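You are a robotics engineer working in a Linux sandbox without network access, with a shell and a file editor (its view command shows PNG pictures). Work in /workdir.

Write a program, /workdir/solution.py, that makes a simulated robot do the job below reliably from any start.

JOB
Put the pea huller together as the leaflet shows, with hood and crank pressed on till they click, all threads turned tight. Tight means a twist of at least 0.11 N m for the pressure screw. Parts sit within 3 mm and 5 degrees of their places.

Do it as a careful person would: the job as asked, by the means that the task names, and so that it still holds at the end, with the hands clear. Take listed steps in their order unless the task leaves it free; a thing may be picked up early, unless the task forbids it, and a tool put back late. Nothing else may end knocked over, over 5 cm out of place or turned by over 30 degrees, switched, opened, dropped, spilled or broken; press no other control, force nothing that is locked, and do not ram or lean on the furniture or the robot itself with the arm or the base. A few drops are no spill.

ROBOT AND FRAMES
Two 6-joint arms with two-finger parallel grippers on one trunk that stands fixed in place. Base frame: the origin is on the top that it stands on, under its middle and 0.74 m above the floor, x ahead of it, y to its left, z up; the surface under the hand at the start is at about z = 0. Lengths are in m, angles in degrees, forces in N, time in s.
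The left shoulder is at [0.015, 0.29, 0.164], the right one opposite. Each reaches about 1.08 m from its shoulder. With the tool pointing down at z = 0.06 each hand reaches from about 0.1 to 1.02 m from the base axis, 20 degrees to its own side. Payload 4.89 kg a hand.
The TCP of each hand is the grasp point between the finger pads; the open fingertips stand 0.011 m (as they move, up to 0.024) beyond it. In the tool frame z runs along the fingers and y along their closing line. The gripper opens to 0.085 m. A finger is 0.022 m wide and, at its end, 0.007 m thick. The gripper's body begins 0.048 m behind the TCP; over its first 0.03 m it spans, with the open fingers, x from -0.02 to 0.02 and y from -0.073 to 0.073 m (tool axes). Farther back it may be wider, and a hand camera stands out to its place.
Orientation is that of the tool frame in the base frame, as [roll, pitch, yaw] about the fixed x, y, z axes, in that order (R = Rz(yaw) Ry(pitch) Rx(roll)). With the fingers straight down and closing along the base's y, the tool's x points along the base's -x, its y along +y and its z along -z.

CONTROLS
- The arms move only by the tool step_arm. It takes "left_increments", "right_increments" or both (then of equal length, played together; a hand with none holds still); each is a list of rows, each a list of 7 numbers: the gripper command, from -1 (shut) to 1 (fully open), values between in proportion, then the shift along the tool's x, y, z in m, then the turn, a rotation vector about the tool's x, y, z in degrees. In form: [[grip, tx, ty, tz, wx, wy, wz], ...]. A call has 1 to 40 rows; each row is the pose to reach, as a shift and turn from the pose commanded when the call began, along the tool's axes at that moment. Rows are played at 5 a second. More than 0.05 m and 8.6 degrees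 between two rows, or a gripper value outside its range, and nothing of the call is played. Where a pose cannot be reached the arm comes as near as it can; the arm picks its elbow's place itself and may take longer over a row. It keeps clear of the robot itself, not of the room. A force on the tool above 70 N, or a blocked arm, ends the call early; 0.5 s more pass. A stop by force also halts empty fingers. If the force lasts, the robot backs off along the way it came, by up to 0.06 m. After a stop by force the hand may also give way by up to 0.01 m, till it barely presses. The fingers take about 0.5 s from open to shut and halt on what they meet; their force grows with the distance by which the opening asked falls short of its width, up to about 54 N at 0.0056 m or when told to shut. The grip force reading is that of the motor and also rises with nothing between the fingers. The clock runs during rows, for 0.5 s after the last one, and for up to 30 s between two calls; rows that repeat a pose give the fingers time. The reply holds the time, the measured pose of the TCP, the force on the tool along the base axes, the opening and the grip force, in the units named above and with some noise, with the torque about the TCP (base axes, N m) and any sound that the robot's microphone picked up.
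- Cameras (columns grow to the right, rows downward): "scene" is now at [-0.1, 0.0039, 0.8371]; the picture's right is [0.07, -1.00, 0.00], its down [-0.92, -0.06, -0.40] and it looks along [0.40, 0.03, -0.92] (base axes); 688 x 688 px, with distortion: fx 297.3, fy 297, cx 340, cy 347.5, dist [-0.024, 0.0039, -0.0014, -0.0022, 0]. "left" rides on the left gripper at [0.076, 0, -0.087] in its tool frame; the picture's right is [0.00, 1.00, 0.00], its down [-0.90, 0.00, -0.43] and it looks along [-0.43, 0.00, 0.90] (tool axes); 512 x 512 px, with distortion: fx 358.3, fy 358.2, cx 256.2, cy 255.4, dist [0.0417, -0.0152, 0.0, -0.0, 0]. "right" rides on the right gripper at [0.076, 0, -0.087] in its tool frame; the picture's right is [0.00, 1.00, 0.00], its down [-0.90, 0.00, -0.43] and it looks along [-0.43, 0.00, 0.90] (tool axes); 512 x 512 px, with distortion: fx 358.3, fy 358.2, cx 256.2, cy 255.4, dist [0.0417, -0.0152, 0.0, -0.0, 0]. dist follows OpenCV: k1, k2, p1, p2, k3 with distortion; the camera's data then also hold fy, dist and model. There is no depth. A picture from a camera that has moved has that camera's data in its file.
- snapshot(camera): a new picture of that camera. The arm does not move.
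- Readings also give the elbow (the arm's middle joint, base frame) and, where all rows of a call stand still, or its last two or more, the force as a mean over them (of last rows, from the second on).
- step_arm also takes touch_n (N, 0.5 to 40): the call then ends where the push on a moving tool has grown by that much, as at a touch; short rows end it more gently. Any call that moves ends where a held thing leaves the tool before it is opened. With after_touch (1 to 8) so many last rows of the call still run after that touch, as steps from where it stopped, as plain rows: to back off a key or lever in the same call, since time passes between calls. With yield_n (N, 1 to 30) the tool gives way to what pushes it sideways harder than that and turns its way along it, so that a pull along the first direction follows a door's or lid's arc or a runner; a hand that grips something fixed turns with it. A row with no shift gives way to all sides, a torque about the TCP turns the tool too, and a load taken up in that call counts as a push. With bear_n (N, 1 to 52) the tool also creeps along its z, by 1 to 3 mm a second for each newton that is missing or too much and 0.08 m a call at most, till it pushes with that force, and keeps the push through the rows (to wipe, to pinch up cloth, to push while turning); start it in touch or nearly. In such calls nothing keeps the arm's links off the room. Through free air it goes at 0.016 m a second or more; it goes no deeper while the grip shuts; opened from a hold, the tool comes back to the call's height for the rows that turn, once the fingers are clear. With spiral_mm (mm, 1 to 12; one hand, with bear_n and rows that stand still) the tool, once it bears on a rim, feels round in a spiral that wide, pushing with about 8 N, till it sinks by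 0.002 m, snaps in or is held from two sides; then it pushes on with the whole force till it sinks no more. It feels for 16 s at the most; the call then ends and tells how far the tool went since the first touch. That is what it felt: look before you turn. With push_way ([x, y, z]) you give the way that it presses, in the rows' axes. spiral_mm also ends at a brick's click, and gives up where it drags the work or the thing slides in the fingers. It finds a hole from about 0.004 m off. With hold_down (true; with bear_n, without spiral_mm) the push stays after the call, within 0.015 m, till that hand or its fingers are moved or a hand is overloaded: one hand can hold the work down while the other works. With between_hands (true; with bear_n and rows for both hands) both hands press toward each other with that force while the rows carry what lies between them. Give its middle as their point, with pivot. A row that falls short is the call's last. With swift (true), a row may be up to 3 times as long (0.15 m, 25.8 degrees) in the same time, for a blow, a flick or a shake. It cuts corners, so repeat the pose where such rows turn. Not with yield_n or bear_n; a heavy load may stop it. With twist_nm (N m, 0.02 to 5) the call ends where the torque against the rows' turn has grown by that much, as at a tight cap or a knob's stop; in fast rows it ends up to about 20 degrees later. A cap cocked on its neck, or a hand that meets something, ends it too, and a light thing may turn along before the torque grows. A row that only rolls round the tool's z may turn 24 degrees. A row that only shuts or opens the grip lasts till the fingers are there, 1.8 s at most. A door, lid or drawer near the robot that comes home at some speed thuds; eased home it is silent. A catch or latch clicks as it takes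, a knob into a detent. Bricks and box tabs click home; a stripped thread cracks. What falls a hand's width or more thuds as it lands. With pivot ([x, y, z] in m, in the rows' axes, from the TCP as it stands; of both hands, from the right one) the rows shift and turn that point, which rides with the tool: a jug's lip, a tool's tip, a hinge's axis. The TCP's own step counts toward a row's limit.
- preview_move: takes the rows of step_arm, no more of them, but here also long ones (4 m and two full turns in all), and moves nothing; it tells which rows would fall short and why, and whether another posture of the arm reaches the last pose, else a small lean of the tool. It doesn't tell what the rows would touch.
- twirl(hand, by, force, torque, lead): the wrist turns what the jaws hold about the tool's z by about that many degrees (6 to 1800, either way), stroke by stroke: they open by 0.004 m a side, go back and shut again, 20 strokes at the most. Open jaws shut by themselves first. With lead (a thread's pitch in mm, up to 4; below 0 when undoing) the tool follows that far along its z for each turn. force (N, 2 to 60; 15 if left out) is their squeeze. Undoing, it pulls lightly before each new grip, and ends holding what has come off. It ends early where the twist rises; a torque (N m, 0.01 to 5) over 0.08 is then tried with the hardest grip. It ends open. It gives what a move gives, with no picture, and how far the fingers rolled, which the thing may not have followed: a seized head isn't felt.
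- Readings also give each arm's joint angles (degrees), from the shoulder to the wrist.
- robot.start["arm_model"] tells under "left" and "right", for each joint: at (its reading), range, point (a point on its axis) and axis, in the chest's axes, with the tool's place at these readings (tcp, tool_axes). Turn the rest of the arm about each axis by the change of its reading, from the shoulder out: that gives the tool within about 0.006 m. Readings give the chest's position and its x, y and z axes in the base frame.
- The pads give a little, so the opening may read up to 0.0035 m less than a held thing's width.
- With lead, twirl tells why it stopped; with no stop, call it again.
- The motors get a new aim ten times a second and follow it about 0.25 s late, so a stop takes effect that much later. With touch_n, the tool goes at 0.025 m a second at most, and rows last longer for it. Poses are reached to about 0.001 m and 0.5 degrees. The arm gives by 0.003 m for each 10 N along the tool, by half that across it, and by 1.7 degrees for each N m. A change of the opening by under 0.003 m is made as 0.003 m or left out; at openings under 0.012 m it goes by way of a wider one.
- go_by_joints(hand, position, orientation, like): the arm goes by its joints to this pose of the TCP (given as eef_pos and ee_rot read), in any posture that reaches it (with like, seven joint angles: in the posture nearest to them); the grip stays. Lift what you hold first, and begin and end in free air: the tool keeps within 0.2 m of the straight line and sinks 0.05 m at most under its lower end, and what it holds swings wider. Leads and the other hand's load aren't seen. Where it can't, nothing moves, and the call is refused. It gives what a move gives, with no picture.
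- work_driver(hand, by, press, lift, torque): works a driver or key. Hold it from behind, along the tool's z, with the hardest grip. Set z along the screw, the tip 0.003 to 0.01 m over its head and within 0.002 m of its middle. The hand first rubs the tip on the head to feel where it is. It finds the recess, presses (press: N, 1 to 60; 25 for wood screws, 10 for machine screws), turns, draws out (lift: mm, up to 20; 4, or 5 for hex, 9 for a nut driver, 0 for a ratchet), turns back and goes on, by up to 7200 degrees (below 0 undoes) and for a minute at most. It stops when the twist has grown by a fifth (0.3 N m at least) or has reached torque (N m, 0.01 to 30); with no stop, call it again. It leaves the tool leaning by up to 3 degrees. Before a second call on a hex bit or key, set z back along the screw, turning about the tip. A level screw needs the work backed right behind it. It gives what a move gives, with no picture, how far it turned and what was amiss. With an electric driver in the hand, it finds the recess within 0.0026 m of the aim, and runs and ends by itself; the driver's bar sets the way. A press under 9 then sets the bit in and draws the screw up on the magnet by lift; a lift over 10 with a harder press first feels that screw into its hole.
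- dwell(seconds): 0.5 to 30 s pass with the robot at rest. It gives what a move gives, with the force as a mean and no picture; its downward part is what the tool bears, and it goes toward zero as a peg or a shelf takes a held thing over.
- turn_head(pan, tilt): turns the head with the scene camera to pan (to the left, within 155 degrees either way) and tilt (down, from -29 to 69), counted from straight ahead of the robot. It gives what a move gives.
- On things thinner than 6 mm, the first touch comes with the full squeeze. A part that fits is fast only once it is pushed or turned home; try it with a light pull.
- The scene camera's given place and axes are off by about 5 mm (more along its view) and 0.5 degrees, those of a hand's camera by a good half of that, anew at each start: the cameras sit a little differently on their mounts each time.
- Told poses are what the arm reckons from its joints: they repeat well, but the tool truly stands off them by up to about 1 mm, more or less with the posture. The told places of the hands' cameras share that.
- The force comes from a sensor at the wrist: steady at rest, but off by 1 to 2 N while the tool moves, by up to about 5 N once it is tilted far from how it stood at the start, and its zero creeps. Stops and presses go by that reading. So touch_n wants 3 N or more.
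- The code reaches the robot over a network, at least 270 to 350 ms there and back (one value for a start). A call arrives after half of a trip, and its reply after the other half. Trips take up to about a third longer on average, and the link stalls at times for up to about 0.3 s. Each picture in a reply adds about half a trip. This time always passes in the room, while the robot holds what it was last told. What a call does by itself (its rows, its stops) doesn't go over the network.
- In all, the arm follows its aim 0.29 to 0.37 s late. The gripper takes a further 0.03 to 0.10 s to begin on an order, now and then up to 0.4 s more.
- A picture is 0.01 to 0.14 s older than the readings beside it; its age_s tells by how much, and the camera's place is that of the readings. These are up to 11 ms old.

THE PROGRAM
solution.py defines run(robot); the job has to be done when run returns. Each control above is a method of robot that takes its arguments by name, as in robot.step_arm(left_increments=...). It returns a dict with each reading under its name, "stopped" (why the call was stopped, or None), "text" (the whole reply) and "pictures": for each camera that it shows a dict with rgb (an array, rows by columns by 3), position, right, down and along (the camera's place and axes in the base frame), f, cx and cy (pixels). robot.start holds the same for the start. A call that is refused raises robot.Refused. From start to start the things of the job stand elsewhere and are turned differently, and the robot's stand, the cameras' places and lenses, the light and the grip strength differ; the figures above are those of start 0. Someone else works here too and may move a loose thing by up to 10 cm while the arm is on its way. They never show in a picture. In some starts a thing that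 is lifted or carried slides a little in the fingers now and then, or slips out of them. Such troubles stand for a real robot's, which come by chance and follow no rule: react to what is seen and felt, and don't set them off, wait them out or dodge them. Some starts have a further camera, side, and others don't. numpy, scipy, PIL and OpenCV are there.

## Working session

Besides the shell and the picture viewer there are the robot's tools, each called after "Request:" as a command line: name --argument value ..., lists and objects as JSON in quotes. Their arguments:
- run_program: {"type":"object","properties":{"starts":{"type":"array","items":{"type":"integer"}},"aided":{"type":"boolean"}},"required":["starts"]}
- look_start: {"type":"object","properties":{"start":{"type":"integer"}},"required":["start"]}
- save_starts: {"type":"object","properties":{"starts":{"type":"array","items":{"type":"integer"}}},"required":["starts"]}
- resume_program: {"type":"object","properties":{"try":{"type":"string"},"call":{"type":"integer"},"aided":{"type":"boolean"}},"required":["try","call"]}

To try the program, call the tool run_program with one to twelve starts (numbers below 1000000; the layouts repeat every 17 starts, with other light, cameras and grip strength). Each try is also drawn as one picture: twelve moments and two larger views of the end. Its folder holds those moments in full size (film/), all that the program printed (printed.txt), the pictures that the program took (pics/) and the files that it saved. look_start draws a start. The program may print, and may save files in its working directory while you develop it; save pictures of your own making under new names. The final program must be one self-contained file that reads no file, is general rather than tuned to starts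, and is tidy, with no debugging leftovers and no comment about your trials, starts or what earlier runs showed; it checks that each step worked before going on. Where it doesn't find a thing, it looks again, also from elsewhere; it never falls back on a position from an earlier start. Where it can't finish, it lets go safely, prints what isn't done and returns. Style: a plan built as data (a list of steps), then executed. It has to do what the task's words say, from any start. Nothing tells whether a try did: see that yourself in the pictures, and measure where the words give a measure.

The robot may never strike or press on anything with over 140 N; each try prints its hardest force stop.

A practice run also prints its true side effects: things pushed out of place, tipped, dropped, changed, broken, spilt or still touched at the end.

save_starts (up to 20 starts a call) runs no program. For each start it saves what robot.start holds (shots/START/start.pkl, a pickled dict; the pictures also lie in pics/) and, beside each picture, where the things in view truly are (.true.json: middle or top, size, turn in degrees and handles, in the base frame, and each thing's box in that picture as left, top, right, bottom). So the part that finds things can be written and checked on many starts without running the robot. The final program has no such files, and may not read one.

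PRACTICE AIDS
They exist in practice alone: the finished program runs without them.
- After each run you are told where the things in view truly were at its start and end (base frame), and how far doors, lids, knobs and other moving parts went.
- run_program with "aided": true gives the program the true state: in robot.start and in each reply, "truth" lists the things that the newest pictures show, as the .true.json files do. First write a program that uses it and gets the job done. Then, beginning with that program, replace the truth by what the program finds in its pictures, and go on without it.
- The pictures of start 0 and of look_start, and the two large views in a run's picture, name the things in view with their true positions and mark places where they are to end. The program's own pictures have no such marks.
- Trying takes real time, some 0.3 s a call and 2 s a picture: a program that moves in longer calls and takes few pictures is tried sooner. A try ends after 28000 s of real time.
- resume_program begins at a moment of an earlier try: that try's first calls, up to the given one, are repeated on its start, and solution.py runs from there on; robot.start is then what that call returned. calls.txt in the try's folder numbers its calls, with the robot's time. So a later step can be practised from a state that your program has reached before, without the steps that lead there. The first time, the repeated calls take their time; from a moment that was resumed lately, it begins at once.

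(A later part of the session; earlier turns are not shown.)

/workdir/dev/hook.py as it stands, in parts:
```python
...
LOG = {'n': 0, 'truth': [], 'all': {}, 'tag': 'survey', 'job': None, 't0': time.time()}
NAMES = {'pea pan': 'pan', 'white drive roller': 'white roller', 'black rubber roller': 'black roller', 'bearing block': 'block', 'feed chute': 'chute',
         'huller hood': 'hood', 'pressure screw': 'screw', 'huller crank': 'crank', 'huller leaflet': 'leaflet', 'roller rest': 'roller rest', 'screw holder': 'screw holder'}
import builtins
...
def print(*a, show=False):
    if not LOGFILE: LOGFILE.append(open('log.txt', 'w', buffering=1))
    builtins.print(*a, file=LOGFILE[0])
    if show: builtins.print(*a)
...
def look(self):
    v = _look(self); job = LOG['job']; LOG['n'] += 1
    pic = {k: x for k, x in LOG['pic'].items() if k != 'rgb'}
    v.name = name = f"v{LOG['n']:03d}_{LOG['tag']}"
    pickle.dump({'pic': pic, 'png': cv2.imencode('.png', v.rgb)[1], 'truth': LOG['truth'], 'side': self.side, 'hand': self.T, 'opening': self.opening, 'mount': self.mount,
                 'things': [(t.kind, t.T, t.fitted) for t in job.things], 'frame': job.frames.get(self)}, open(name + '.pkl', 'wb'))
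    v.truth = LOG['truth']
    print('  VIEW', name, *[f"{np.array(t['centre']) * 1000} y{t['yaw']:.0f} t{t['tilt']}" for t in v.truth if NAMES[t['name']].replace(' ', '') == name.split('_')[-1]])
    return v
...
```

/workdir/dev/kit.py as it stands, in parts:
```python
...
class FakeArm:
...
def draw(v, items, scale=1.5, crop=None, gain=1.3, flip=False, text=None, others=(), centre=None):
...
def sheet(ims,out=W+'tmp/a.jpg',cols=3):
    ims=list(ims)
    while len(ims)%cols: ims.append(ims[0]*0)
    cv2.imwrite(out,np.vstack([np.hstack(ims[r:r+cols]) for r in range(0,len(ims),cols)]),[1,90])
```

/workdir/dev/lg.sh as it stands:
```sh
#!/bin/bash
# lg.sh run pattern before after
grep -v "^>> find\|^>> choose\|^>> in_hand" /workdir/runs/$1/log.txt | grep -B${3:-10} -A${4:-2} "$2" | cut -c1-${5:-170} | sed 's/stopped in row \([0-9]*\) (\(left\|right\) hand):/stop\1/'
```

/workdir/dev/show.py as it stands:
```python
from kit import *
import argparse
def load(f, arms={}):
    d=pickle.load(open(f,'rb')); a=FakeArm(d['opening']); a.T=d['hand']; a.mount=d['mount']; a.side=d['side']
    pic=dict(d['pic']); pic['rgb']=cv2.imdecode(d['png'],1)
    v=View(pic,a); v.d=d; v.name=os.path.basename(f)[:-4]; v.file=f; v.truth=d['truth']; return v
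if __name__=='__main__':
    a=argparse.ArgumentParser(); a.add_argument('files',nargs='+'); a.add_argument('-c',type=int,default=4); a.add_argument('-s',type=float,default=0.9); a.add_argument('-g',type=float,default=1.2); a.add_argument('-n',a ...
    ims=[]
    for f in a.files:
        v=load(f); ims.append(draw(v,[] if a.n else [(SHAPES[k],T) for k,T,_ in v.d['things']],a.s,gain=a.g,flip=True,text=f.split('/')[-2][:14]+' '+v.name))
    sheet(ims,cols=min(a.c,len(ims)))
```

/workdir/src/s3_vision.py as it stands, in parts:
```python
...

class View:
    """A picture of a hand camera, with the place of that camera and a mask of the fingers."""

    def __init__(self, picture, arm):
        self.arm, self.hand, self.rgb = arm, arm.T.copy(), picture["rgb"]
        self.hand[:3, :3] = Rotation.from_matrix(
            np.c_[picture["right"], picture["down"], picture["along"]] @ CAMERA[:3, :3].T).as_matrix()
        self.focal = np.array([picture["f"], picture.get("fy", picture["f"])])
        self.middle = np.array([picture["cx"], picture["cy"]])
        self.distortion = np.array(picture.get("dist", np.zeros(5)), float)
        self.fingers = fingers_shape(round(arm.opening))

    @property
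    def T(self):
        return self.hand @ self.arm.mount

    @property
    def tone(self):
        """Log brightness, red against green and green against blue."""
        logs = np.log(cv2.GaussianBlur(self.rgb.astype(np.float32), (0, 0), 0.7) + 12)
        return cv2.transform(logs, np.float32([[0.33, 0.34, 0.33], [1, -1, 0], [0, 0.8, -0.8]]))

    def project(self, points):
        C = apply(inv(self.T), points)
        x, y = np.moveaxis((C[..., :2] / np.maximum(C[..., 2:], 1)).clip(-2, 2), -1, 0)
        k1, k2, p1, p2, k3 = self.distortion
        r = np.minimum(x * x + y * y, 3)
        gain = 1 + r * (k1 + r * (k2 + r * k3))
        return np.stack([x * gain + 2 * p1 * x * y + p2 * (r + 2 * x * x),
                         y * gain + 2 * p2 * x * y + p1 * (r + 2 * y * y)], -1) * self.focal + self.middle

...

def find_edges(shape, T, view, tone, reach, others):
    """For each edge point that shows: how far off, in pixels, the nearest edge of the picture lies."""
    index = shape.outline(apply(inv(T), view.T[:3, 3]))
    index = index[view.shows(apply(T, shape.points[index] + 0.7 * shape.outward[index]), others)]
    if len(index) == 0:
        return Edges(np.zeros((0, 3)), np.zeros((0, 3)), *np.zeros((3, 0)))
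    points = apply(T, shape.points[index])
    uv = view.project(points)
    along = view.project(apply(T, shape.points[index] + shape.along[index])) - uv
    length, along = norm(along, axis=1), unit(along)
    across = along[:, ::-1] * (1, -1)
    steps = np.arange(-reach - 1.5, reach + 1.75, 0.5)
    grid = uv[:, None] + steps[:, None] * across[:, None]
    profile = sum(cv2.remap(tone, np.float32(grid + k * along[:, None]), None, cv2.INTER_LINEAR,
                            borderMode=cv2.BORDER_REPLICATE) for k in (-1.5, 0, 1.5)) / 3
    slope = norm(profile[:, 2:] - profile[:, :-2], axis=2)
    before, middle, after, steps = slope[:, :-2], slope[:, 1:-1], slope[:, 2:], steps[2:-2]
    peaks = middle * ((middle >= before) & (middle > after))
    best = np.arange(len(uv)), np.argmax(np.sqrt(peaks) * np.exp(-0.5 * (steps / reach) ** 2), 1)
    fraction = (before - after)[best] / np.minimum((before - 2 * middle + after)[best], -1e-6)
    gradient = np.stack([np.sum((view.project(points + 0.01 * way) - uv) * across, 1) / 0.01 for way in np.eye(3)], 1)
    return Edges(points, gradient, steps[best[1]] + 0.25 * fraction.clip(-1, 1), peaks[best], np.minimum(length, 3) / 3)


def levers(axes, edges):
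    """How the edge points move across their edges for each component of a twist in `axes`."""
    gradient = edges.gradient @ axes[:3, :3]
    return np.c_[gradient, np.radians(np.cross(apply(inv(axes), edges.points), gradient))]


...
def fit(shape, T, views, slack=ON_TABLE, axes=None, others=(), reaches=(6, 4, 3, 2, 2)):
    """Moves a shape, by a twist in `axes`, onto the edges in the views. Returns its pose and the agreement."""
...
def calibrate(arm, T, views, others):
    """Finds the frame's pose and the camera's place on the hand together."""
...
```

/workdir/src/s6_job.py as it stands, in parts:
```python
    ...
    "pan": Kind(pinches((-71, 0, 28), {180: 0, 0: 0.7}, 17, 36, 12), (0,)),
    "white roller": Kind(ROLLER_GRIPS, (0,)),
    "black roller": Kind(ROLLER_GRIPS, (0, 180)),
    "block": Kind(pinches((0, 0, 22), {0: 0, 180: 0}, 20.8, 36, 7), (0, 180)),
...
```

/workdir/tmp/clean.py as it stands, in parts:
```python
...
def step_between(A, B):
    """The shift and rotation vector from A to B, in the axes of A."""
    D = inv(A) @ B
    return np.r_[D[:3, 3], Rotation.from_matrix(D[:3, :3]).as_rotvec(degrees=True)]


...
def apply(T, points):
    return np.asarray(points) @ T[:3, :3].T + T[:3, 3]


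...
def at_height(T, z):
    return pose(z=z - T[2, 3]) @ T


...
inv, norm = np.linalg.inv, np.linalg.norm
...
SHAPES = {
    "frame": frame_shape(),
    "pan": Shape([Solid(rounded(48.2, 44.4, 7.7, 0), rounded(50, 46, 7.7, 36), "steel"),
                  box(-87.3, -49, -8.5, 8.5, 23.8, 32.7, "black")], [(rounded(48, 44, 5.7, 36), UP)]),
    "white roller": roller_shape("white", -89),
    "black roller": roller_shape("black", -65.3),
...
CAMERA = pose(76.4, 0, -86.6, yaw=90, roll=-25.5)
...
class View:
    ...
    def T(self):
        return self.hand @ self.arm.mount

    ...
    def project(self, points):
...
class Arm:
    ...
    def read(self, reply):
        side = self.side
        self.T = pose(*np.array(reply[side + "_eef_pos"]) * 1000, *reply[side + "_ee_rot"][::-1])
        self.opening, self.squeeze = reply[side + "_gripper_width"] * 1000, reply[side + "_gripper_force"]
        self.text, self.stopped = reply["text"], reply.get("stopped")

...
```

```bash
cd /workdir/dev && cat > t8.py <<'E'
from show import *
NAMES = {'pea pan': 'pan', 'white drive roller': 'white roller', 'black rubber roller': 'black roller', 'bearing block': 'block', 'feed chute': 'chute','huller hood': 'hood', 'pressure screw': 'screw', 'huller crank': 'crank'}
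for run in sorted(glob.glob('../runs/017*')+glob.glob('../runs/021*')):
    fs=sorted(glob.glob(run+'/v*in_hand*.pkl')); out=[]; last=None
    for f in fs:
        d=pickle.load(open(f,'rb')); k=f[:-4].split('_')[-1]
        t=min([t for t in d['truth'] if NAMES.get(t['name'],'').replace(' ','')==k],key=lambda t:norm(np.array(t['centre'])*1000-d['hand'][:3,3]),default=None)
        if t is None: continue
        c=apply(inv(d['hand']),np.array(t['centre'])*1000); n=int(os.path.basename(f)[1:4])
        if last and last[0]==n-1:
            e=c-last[1]; out.append(f"{k[:5]} {e[0]:.0f},{e[2]:.0f}"+(f" t{t['tilt']}" if t['tilt']%90 else ''))
        last=n,c
    print(run[8:],' | '.join(out))
E
python3 t8.py; cd ..; for r in runs/021*; do grep "mm short" $r/log.txt | awk '{printf "%s %s; ", $(NF-5), $(NF-4)}'; echo; done
```

```text
017_start1 
017_start2 pan 1,0 | white -0,-0 | black -0,-1 | block -1,0 | block 1,2 | chute 0,0 | hood 0,1 | screw -0,0 | screw 0,1 | crank -1,1
017_start3 pan 0,-1
017_start4 pan -0,2 t2 | white -1,-1 | black -0,-1
017_start5 pan 1,0 | white -0,-0 | black 0,-0 | block -1,-1 | block 0,-0 | chute -1,0 | hood -0,-1 | screw -0,-0 | screw -0,0 | crank -1,-0
017_start6 
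021_start1 pan -0,-1 | white -1,0 | black 0,-0 | block -0,-0 | chute 0,-1 | hood -1,-0 | screw 0,-0 | screw 0,-0
021_start10 pan -0,0 | white -0,-0 | black -0,0 | block -0,0 | block -0,-0 | chute 0,3 t1 | hood -0,0 | screw -0,-1 | screw -0,0 | crank 0,-0
021_start11 pan 1,0 | white 1,-1 | black -0,-0 | block 0,-1 | block -0,0 | chute -0,0 | hood -0,-0 | screw -0,-1 | screw -0,-0 | crank -0,-0
021_start3 pan -1,2 t2 | white -0,1 | black 1,-0 | block 1,-0 | block -1,2 | chute 0,5 | hood 1,-1 | screw 1,-0 | screw 0,0
021_start4 white 1,-0 | black -0,-0 | block 0,-0 | block -2,2 t1 | chute 0,4 t1 | hood 0,0 | screw 0,-0 | screw 1,0 | crank -0,0
021_start7 pan 0,0 | white -1,0 | black -1,0 | block -0,-0 | block 0,0 | chute -1,-1 | hood -0,0 | screw -0,0 | crank 1,0
021_start8 pan -1,-0 | white 0,0 | black 1,1 | block -1,0 | block -1,2 | chute 0,0 | hood 1,0 | screw -0,0 t1 | screw -0,1 | crank 1,-0
021_start9 pan -0,2 t2 | white -0,0 | black -0,-0 | block 0,0 | block 1,0 | hood -1,-0 | screw -1,-1 | screw 1,-1 | crank -0,-0
pan: -0.3; roller: 0.9; roller: 0.1; block: 0.0; chute: 0.4; hood: 1.3; screw: 5.8; screw: 5.7; 
pan: -0.1; roller: 0.6; roller: 24.4; roller: 27.1; roller: 23.3; roller: 26.6; roller: -0.2; block: 0.4; block: -0.1; chute: 3.7; chute: 20.0; chute: 3.7; chute: 20.1; chute: 3.8; 50., 86.]),; hood: 1.1; screw: 5.6; screw: 5.7; crank: 0.6; 
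pan: 0.0; roller: -0.3; roller: -0.2; block: -0.1; block: 0.0; chute: 0.6; hood: 1.3; screw: 5.6; screw: 5.8; crank: 0.5; 
pan: 0.4; roller: 0.4; roller: 0.3; block: -1.6; block: 1.9; chute: 5.8; chute: 10.0; chute: 9.3; chute: 8.8; chute: 25.1; -24., 42.]),; hood: 1.1; screw: 5.5; screw: 5.7; 
roller: 0.4; roller: -0.1; block: 0.0; block: 2.7; block: 2.5; block: 2.8; block: 1.6; chute: 4.4; chute: 4.2; chute: 4.1; chute: 3.9; chute: 3.9; 0., 86.]),; hood: 1.4; screw: 5.5; screw: 6.2; crank: 0.6; 
pan: -0.1; roller: -0.1; roller: -0.3; block: 0.2; block: -0.1; chute: 0.6; hood: 1.3; screw: 6.7; crank: -0.3; 
pan: -0.1; roller: 0.1; roller: 0.3; block: 0.1; block: 2.4; chute: 0.8; hood: 1.4; screw: 6.4; screw: 7.1; crank: 0.0; 
pan: 0.5; roller: 0.3; roller: 0.0; block: 0.1; block: -0.2; hood: 2.2; screw: 5.7; screw: 6.1; crank: 1.8; 
```

```bash
cd /workdir && dev/lg.sh 021_start10 "roller: 24.4" 22 4; grep "^mount" runs/021*/log.txt | cut -c10-
```

```text
  VIEW v025_pick_blackroller [ 347. -156.   23.] y-165 t90
  fit ['black roller'] [ 347.2 -156.2   23. ] 1.5 moved [ 0.2 -0.2 -0.   0.  -0.  -0.5] agree 0.62
[98] 198s r n3  [ 347.2 -156.1   83.9] [180.    0.  -88.6] F[ 0.3 -0.5  0.6] w58.4/0
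  VIEW v026_pick_blackroller [ 347. -156.   23.] y-165 t90
  fit ['black roller'] [ 346.8 -156.9   23. ] 1.7 moved [-0.4 -0.7 -0.   0.  -0.   0.2] agree 0.65
[100] 200s r n2  [ 346.4 -156.4   77.3] [-180.     0.   -88.2] F[ 0.6 -0.4  0.5] w48.4/0
[101] 203s r n8 {'touch_n': 8} [ 346.8 -156.1   39. ] [-180.     0.   -88.2] F[-0.5 -0.1  0.4] w48.4/0
[102] 204s r n3  [ 346.7 -156.1   39.1] [-180.     0.   -88.2] F[-0.3 -0.2  0.9] w30.0/55
  VIEW v027_in_hand_blackroller [ 347. -156.   23.] y4 t90
  fit ['black roller'] [ 346.7 -155.5   21. ] 1.8 moved [-0.   1.3 -2.   1.4  0.  -0. ] agree 0.78
[104] 207s r n5  [ 346.4 -156.4   68.9] [179.9   0.  -88.2] F[ 0.2 -0.1 -1.5] w30.0/56
>> bring_blackroller real 192
[105] 211s r n14  [289.9  50.6 164.1] [-179.9    0.   -90. ] F[-0.2 -0.3 -1.7] w30.0/55
  VIEW v028_in_hand_blackroller [290.  51. 148.] y0 t90
  fit ['black roller'] [289.9  51.1 146.2] 0.0 moved [-0.   1.3 -1.8  1.2  0.   0. ] agree 0.70
[107] 212s r n2  [289.9  50.7 164. ] [-179.9    0.   -90. ] F[-0.1 -0.2 -1.8] w30.0/56
[108] 214s r n2  [289.9  50.7 164. ] [-179.9    0.   -90. ] F[-0.1 -0.1 -1.5] w30.0/56
[109] 215s r n2  [289.9  51.5 164.4] [-179.9    0.   -90. ] F[ 0.3 -0.3 -1.6] w30.0/56
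[110] 217s r n14 {'touch_n': 8} [290.   51.7 152.8] [-179.9    0.3  -89.4] F[ 0.2 -0.4 -1.4] w30.0/56 stop6 TOUCH
[111] 219s r n10 {'touch_n': 8} [290.1  51.1 151.9] [-179.8    0.4  -89.5] F[-0.2 -0.5 -1.1] w30.0/56 stop3 TOUCH
[112] 220s r n10 {'touch_n': 8} [290.   50.4 150.8] [179.9  -0.2 -89.5] F[ 0.4 -3.1 -2.6] w30.0/56 stop3 TOUCH
[113] 222s r n10 {'touch_n': 8} [289.9  50.4 150.5] [180.    0.  -89.7] F[ 0.2 -0.8 -2.2] w30.0/56 stop3 TOUCH
   black roller: 24.4 mm short 0 0
[114] 223s r n3  [290.4  51.9 164.2] [180.    0.1 -89.7] F[ 0.  -0.3 -1.5] w30.0/56
[115] 224s r n2  [290.5  51.9 164.1] [180.    0.1 -89.7] F[-0.1 -0.3 -2.1] w30.0/56
[116] 227s r n14 {'touch_n': 8} [290.   52.5 152.9] [-179.9    0.4  -89.6] F[-0.5 -0.2 -1.2] w29.6/56 stop7 TOUCH
[117] 228s r n10 {'touch_n': 8} [289.7  52.4 153.2] [-179.8   -0.1  -89.9] F[-1.  -0.2 -0.3] w29.6/56 stop3 TOUCH
start1/log.txt:mount right [-1.3 -2.5 -6.2 -0.1  0.4 -0.1] [ 289.8 -100.3   -0.    -0.     0.    -0.1]
start1/log.txt:mount left [-2.   0.5  2.3 -0.  -0.2 -0.3] [ 289.6 -100.    -0.    -0.     0.    -0.2]
start10/log.txt:mount right [-0.6 -0.5  1.5 -0.4 -0.2  0. ] [289.5  50.6  -0.    0.    0.    0.2]
start10/log.txt:mount left [-1.   0.5 -0.6  0.   0.1  0.2] [289.8  50.7   0.    0.    0.   -0.1]
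start11/log.txt:mount right [-2.1  0.6 -2.7 -0.1  0.4 -0. ] [239.8  49.7  -0.   -0.   -0.    0.1]
start11/log.txt:mount left [ 0.1  0.7 -4.3  0.   0.1  0.2] [239.9  50.1  -0.   -0.    0.   -0. ]
start3/log.txt:mount right [ 4.  -1.1  5.4 -0.3 -0.1  0.1] [290.4   0.    0.    0.    0.    0.2]
start3/log.txt:mount left [-2.9  0.5 -2.7  0.1  0.2 -0.4] [289.7  -1.1   0.    0.    0.    0.1]
start4/log.txt:mount right [-0.4 -0.6 -5.2 -0.2  0.2 -0.3] [288.6   0.   -0.   -0.    0.    0.3]
start4/log.txt:mount left [-1.8  0.2  1.5  0.1  0.3  0. ] [289.5   0.   -0.   -0.    0.    0.2]
start7/log.txt:mount right [ 0.5 -0.6 -0.3 -0.2 -0.  -0.2] [289.8   0.3   0.    0.    0.    0.1]
start7/log.txt:mount left [-1.3 -0.1  2.9 -0.1  0.4  0.1] [289.9  -0.1   0.    0.    0.    0.2]
start8/log.txt:mount right [-1.  -0.9  5.2 -0.1 -0.  -0.2] [289.2   0.    0.    0.    0.    0.3]
start8/log.txt:mount left [-0.5 -1.5 -6.5  0.   0.4 -0. ] [289.5  -1.9   0.   -0.    0.    0.1]
start9/log.txt:mount right [2.3 0.9 1.1 0.3 0.  0. ] [240.4 150.7   0.    0.    0.   -0. ]
start9/log.txt:mount left [ 3.3 -3.6 -0.1  0.  -0.1  0.2] [239.3 151.9   0.    0.    0.   -0.1]
```

```bash
cd /workdir/dev && cat > data.py <<'E'
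from show import *
NAMES = {'pea pan': 'pan', 'white drive roller': 'white roller', 'black rubber roller': 'black roller', 'bearing block': 'block', 'feed chute': 'chute',
         'huller hood': 'hood', 'pressure screw': 'screw', 'huller crank': 'crank', 'huller leaflet': 'leaflet', 'roller rest': 'roller rest', 'screw holder': 'screw holder'}
def views(run, pat='v*'):
    fs=sorted(glob.glob(f'{W}runs/{run}/v*.pkl')); mounts={}
    for f in fs[::-1]:
        d=pickle.load(open(f,'rb')); mounts.setdefault(d['side'],d['mount'])
        if len(mounts)==2: break
    vs=[load(f) for f in sorted(glob.glob(f'{W}runs/{run}/{pat}.pkl'))]
    for v in vs: v.arm.mount=mounts[v.d['side']]; v.run=run
    return vs
RUNS=[os.path.basename(r) for r in sorted(glob.glob(W+'runs/013*')+glob.glob(W+'runs/017*')+glob.glob(W+'runs/021*'))]
E
cat > t9.py <<'E'
from data import *
ims=[]; kind=sys.argv[1]; tag=kind.replace(' ','')
for run in ['021_start10','021_start8','021_start11']:
    vs=views(run,f'v*_pick_{tag}')[:2]+views(run,f'v*_in_hand_{tag}')[:2]
    c=vs[2].d['things']; T=min([T for k,T,f in c if k==kind],key=lambda T:norm(T[:3,3]-vs[2].hand[:3,3]))
    for i,v in enumerate(vs):
        U=T if i<3 else v.hand@inv(vs[2].hand)@T
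        ims.append(draw(v,[(SHAPES[kind],U)] if len(sys.argv)>3 else [],float(sys.argv[2])*(1.5,1.15,1,1)[i],crop=(480,440),gain=1.3,flip=True,text=run+v.name,centre=v.project(apply(U,[SHAPES[kind].centre]))[0]))
sheet(ims,cols=4)
E
python3 t9.py "black roller" 1.3
```

```text
(no output)
```

View /workdir/tmp/a.jpg

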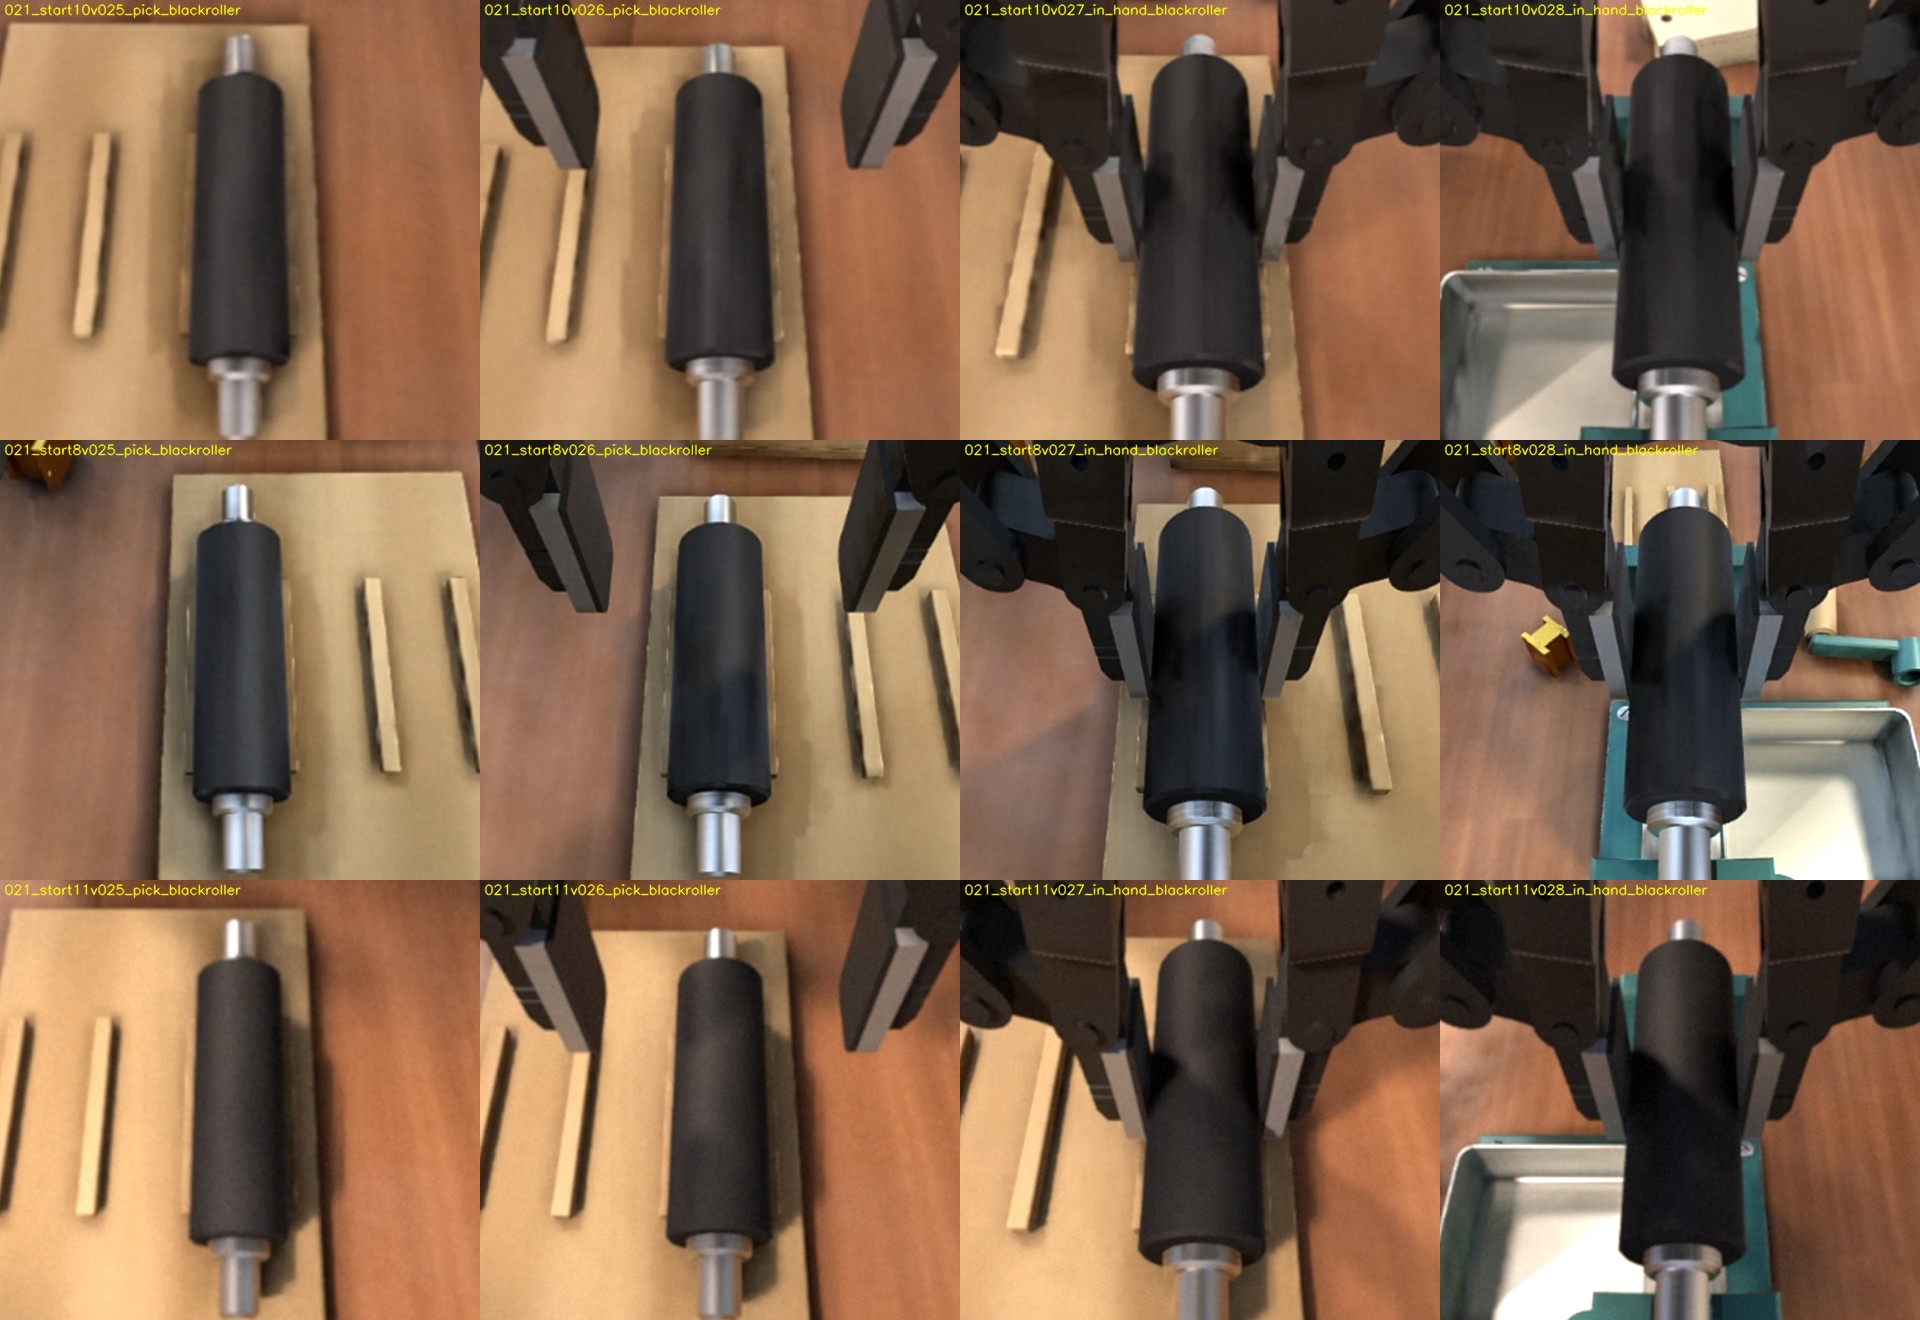

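```bash
cd /workdir && python3 - <<'E'
p='src/s3_vision.py'; s=open(p).read()
a=s.index('    @property\n    def tone'); b=s.index('    def project')
s=s[:a]+'''    @property
    def tone(self):
        """Brightness, red against green and green against blue."""
        return cv2.transform(cv2.GaussianBlur(self.rgb.astype(np.float32) + 12, (0, 0), 0.7), OPPONENTS)

'''+s[b:]
s=s.replace('''class View:''','''OPPONENTS = np.float32([[0.33, 0.34, 0.33], [1, -1, 0], [0, 0.8, -0.8]])


class View:''')
s=s.replace('''    slope = norm(profile[:, 2:] - profile[:, :-2], axis=2)
''','''    slope = norm(profile[:, 2:] - profile[:, :-2], axis=2) / profile[..., :1].mean(1)
''')
open(p,'w').write(s)
E
cd dev; cat > acc.py <<'E'
from data import *
import kit
if 'log' in sys.argv:
    def tone(self):
        t=cv2.transform(np.log(cv2.GaussianBlur(self.rgb.astype(np.float32),(0,0),0.7)+12),OPPONENTS); t[...,0]+=1000; return t*[1,1,1]
    src=open(W+'src/s3_vision.py').read(); a=src.index('def find_edges'); b=src.index('def levers')
    exec(src[a:b].replace(' / profile[..., :1].mean(1)',''),kit.__dict__); View.tone=property(lambda s: np.float32(tone(s)-[1000,0,0]))
def calibrated(run):
    vs=views(run); frames={}
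    for side in 'left','right':
        ms=[v for v in vs if 'measure' in v.name and v.d['side']==side]; arm=FakeArm(); arm.mount=CAMERA
        for v in vs:
            if v.d['side']==side: v.arm=arm
        F=[v.d['frame'] for v in vs if v.d['side']==side and v.d['frame'] is not None][-1]
        frames[side],ag=calibrate(arm,F,ms,[])
    return vs,frames
def picks(vs):
    for i,v in enumerate(vs[:-2]):
        if 'pick' in v.name and 'pick' in vs[i+1].name and 'in_hand' in vs[i+2].name:
            tag=v.name.split('_')[-1]; kind=[k for k in SHAPES if k.replace(' ','')==tag][0]; h=vs[i+2]
            T=min([T for k,T,f in h.d['things'] if k==kind],key=lambda T:norm(T[:3,3]-h.hand[:3,3]))
            T=at_height(T,{'crank':10}.get(kind,23 if 'roller' in kind else 0))
            tr=[min([np.array(t['centre'])*1000 for t in u.truth if NAMES[t['name']]==kind],key=lambda c:norm(c-T[:3,3])) for u in vs[i:i+3]]
            if norm(tr[0]-tr[1])<2: yield kind,T,vs[i:i+3],tr
if __name__=='__main__':
    res={}
    for run in RUNS:
        vs,frames=calibrated(run); off={s:F[:3,3]-np.round(F[:3,3]/10)*10 for s,F in frames.items()}
        print(run,{s:(off[s][:2],step_between(CAMERA,[v for v in vs if v.d['side']==s][0].arm.mount)[:3]) for s in off}) if 'v' in sys.argv else 0
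        res.setdefault('frame',[]).extend([o[:2] for o in off.values()])
        for kind,T,(a,b,h),tr in picks(vs):
            sh=SHAPES[kind]; sl=(20,20,0,0,0,0 if kind=='screw' else 20)
            A,ga=fit(sh,T,[a],sl); B,gb=fit(sh,T,[b],sl); R=h.hand[:3,:3]
            H1,g1=fit(sh,B,[h],(2,2,0,0,0,0),h.hand); H,gh=fit(sh,B,[h],(2,2,2,0,3,0),h.hand)
            e=lambda U,c:(apply(U,sh.centre)-c-off[a.d['side']])@R
            res.setdefault(kind,[]).append(np.r_[e(A,tr[0])[:2],e(B,tr[1])[:2],((B-A)[:3,3]@R)[0],((H1-B)[:3,3]@R)[0],step_between(h.hand,H@inv(B)@h.hand)[[0,2,4]],ga,gb,gh])
    print('               A-truth     B-truth     B-A   H1-B  hand x z pitch   agree')
    for k,r in res.items(): print(k.ljust(13),np.mean(r,0),len(r)); print(' '*13,np.std(r,0))
E
python3 acc.py log > ../tmp/l.txt & python3 acc.py > ../tmp/m.txt; wait; cat ../tmp/l.txt ../tmp/m.txt
```

```text
Traceback (most recent call last):
  File "/workdir/dev/acc.py", line 28, in <module>
    vs,frames=calibrated(run); off={s:F[:3,3]-np.round(F[:3,3]/10)*10 for s,F in frames.items()}
              ~~~~~~~~~~^^^^^
  File "/workdir/dev/acc.py", line 14, in calibrated
    F=[v.d['frame'] for v in vs if v.d['side']==side and v.d['frame'] is not None][-1]
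      ~~~~~~~~~~~~~~~~~~~~~~~~~~~~~~~~~~~~~~~~~~~~~~~~~~~~~~~~~~~~~~~~~~~~~~~~~~~~^^^^
IndexError: list index out of range
Traceback (most recent call last):
  File "/workdir/dev/acc.py", line 28, in <module>
    vs,frames=calibrated(run); off={s:F[:3,3]-np.round(F[:3,3]/10)*10 for s,F in frames.items()}
              ~~~~~~~~~~^^^^^
  File "/workdir/dev/acc.py", line 14, in calibrated
    F=[v.d['frame'] for v in vs if v.d['side']==side and v.d['frame'] is not None][-1]
      ~~~~~~~~~~~~~~~~~~~~~~~~~~~~~~~~~~~~~~~~~~~~~~~~~~~~~~~~~~~~~~~~~~~~~~~~~~~~^^^^
IndexError: list index out of range
```

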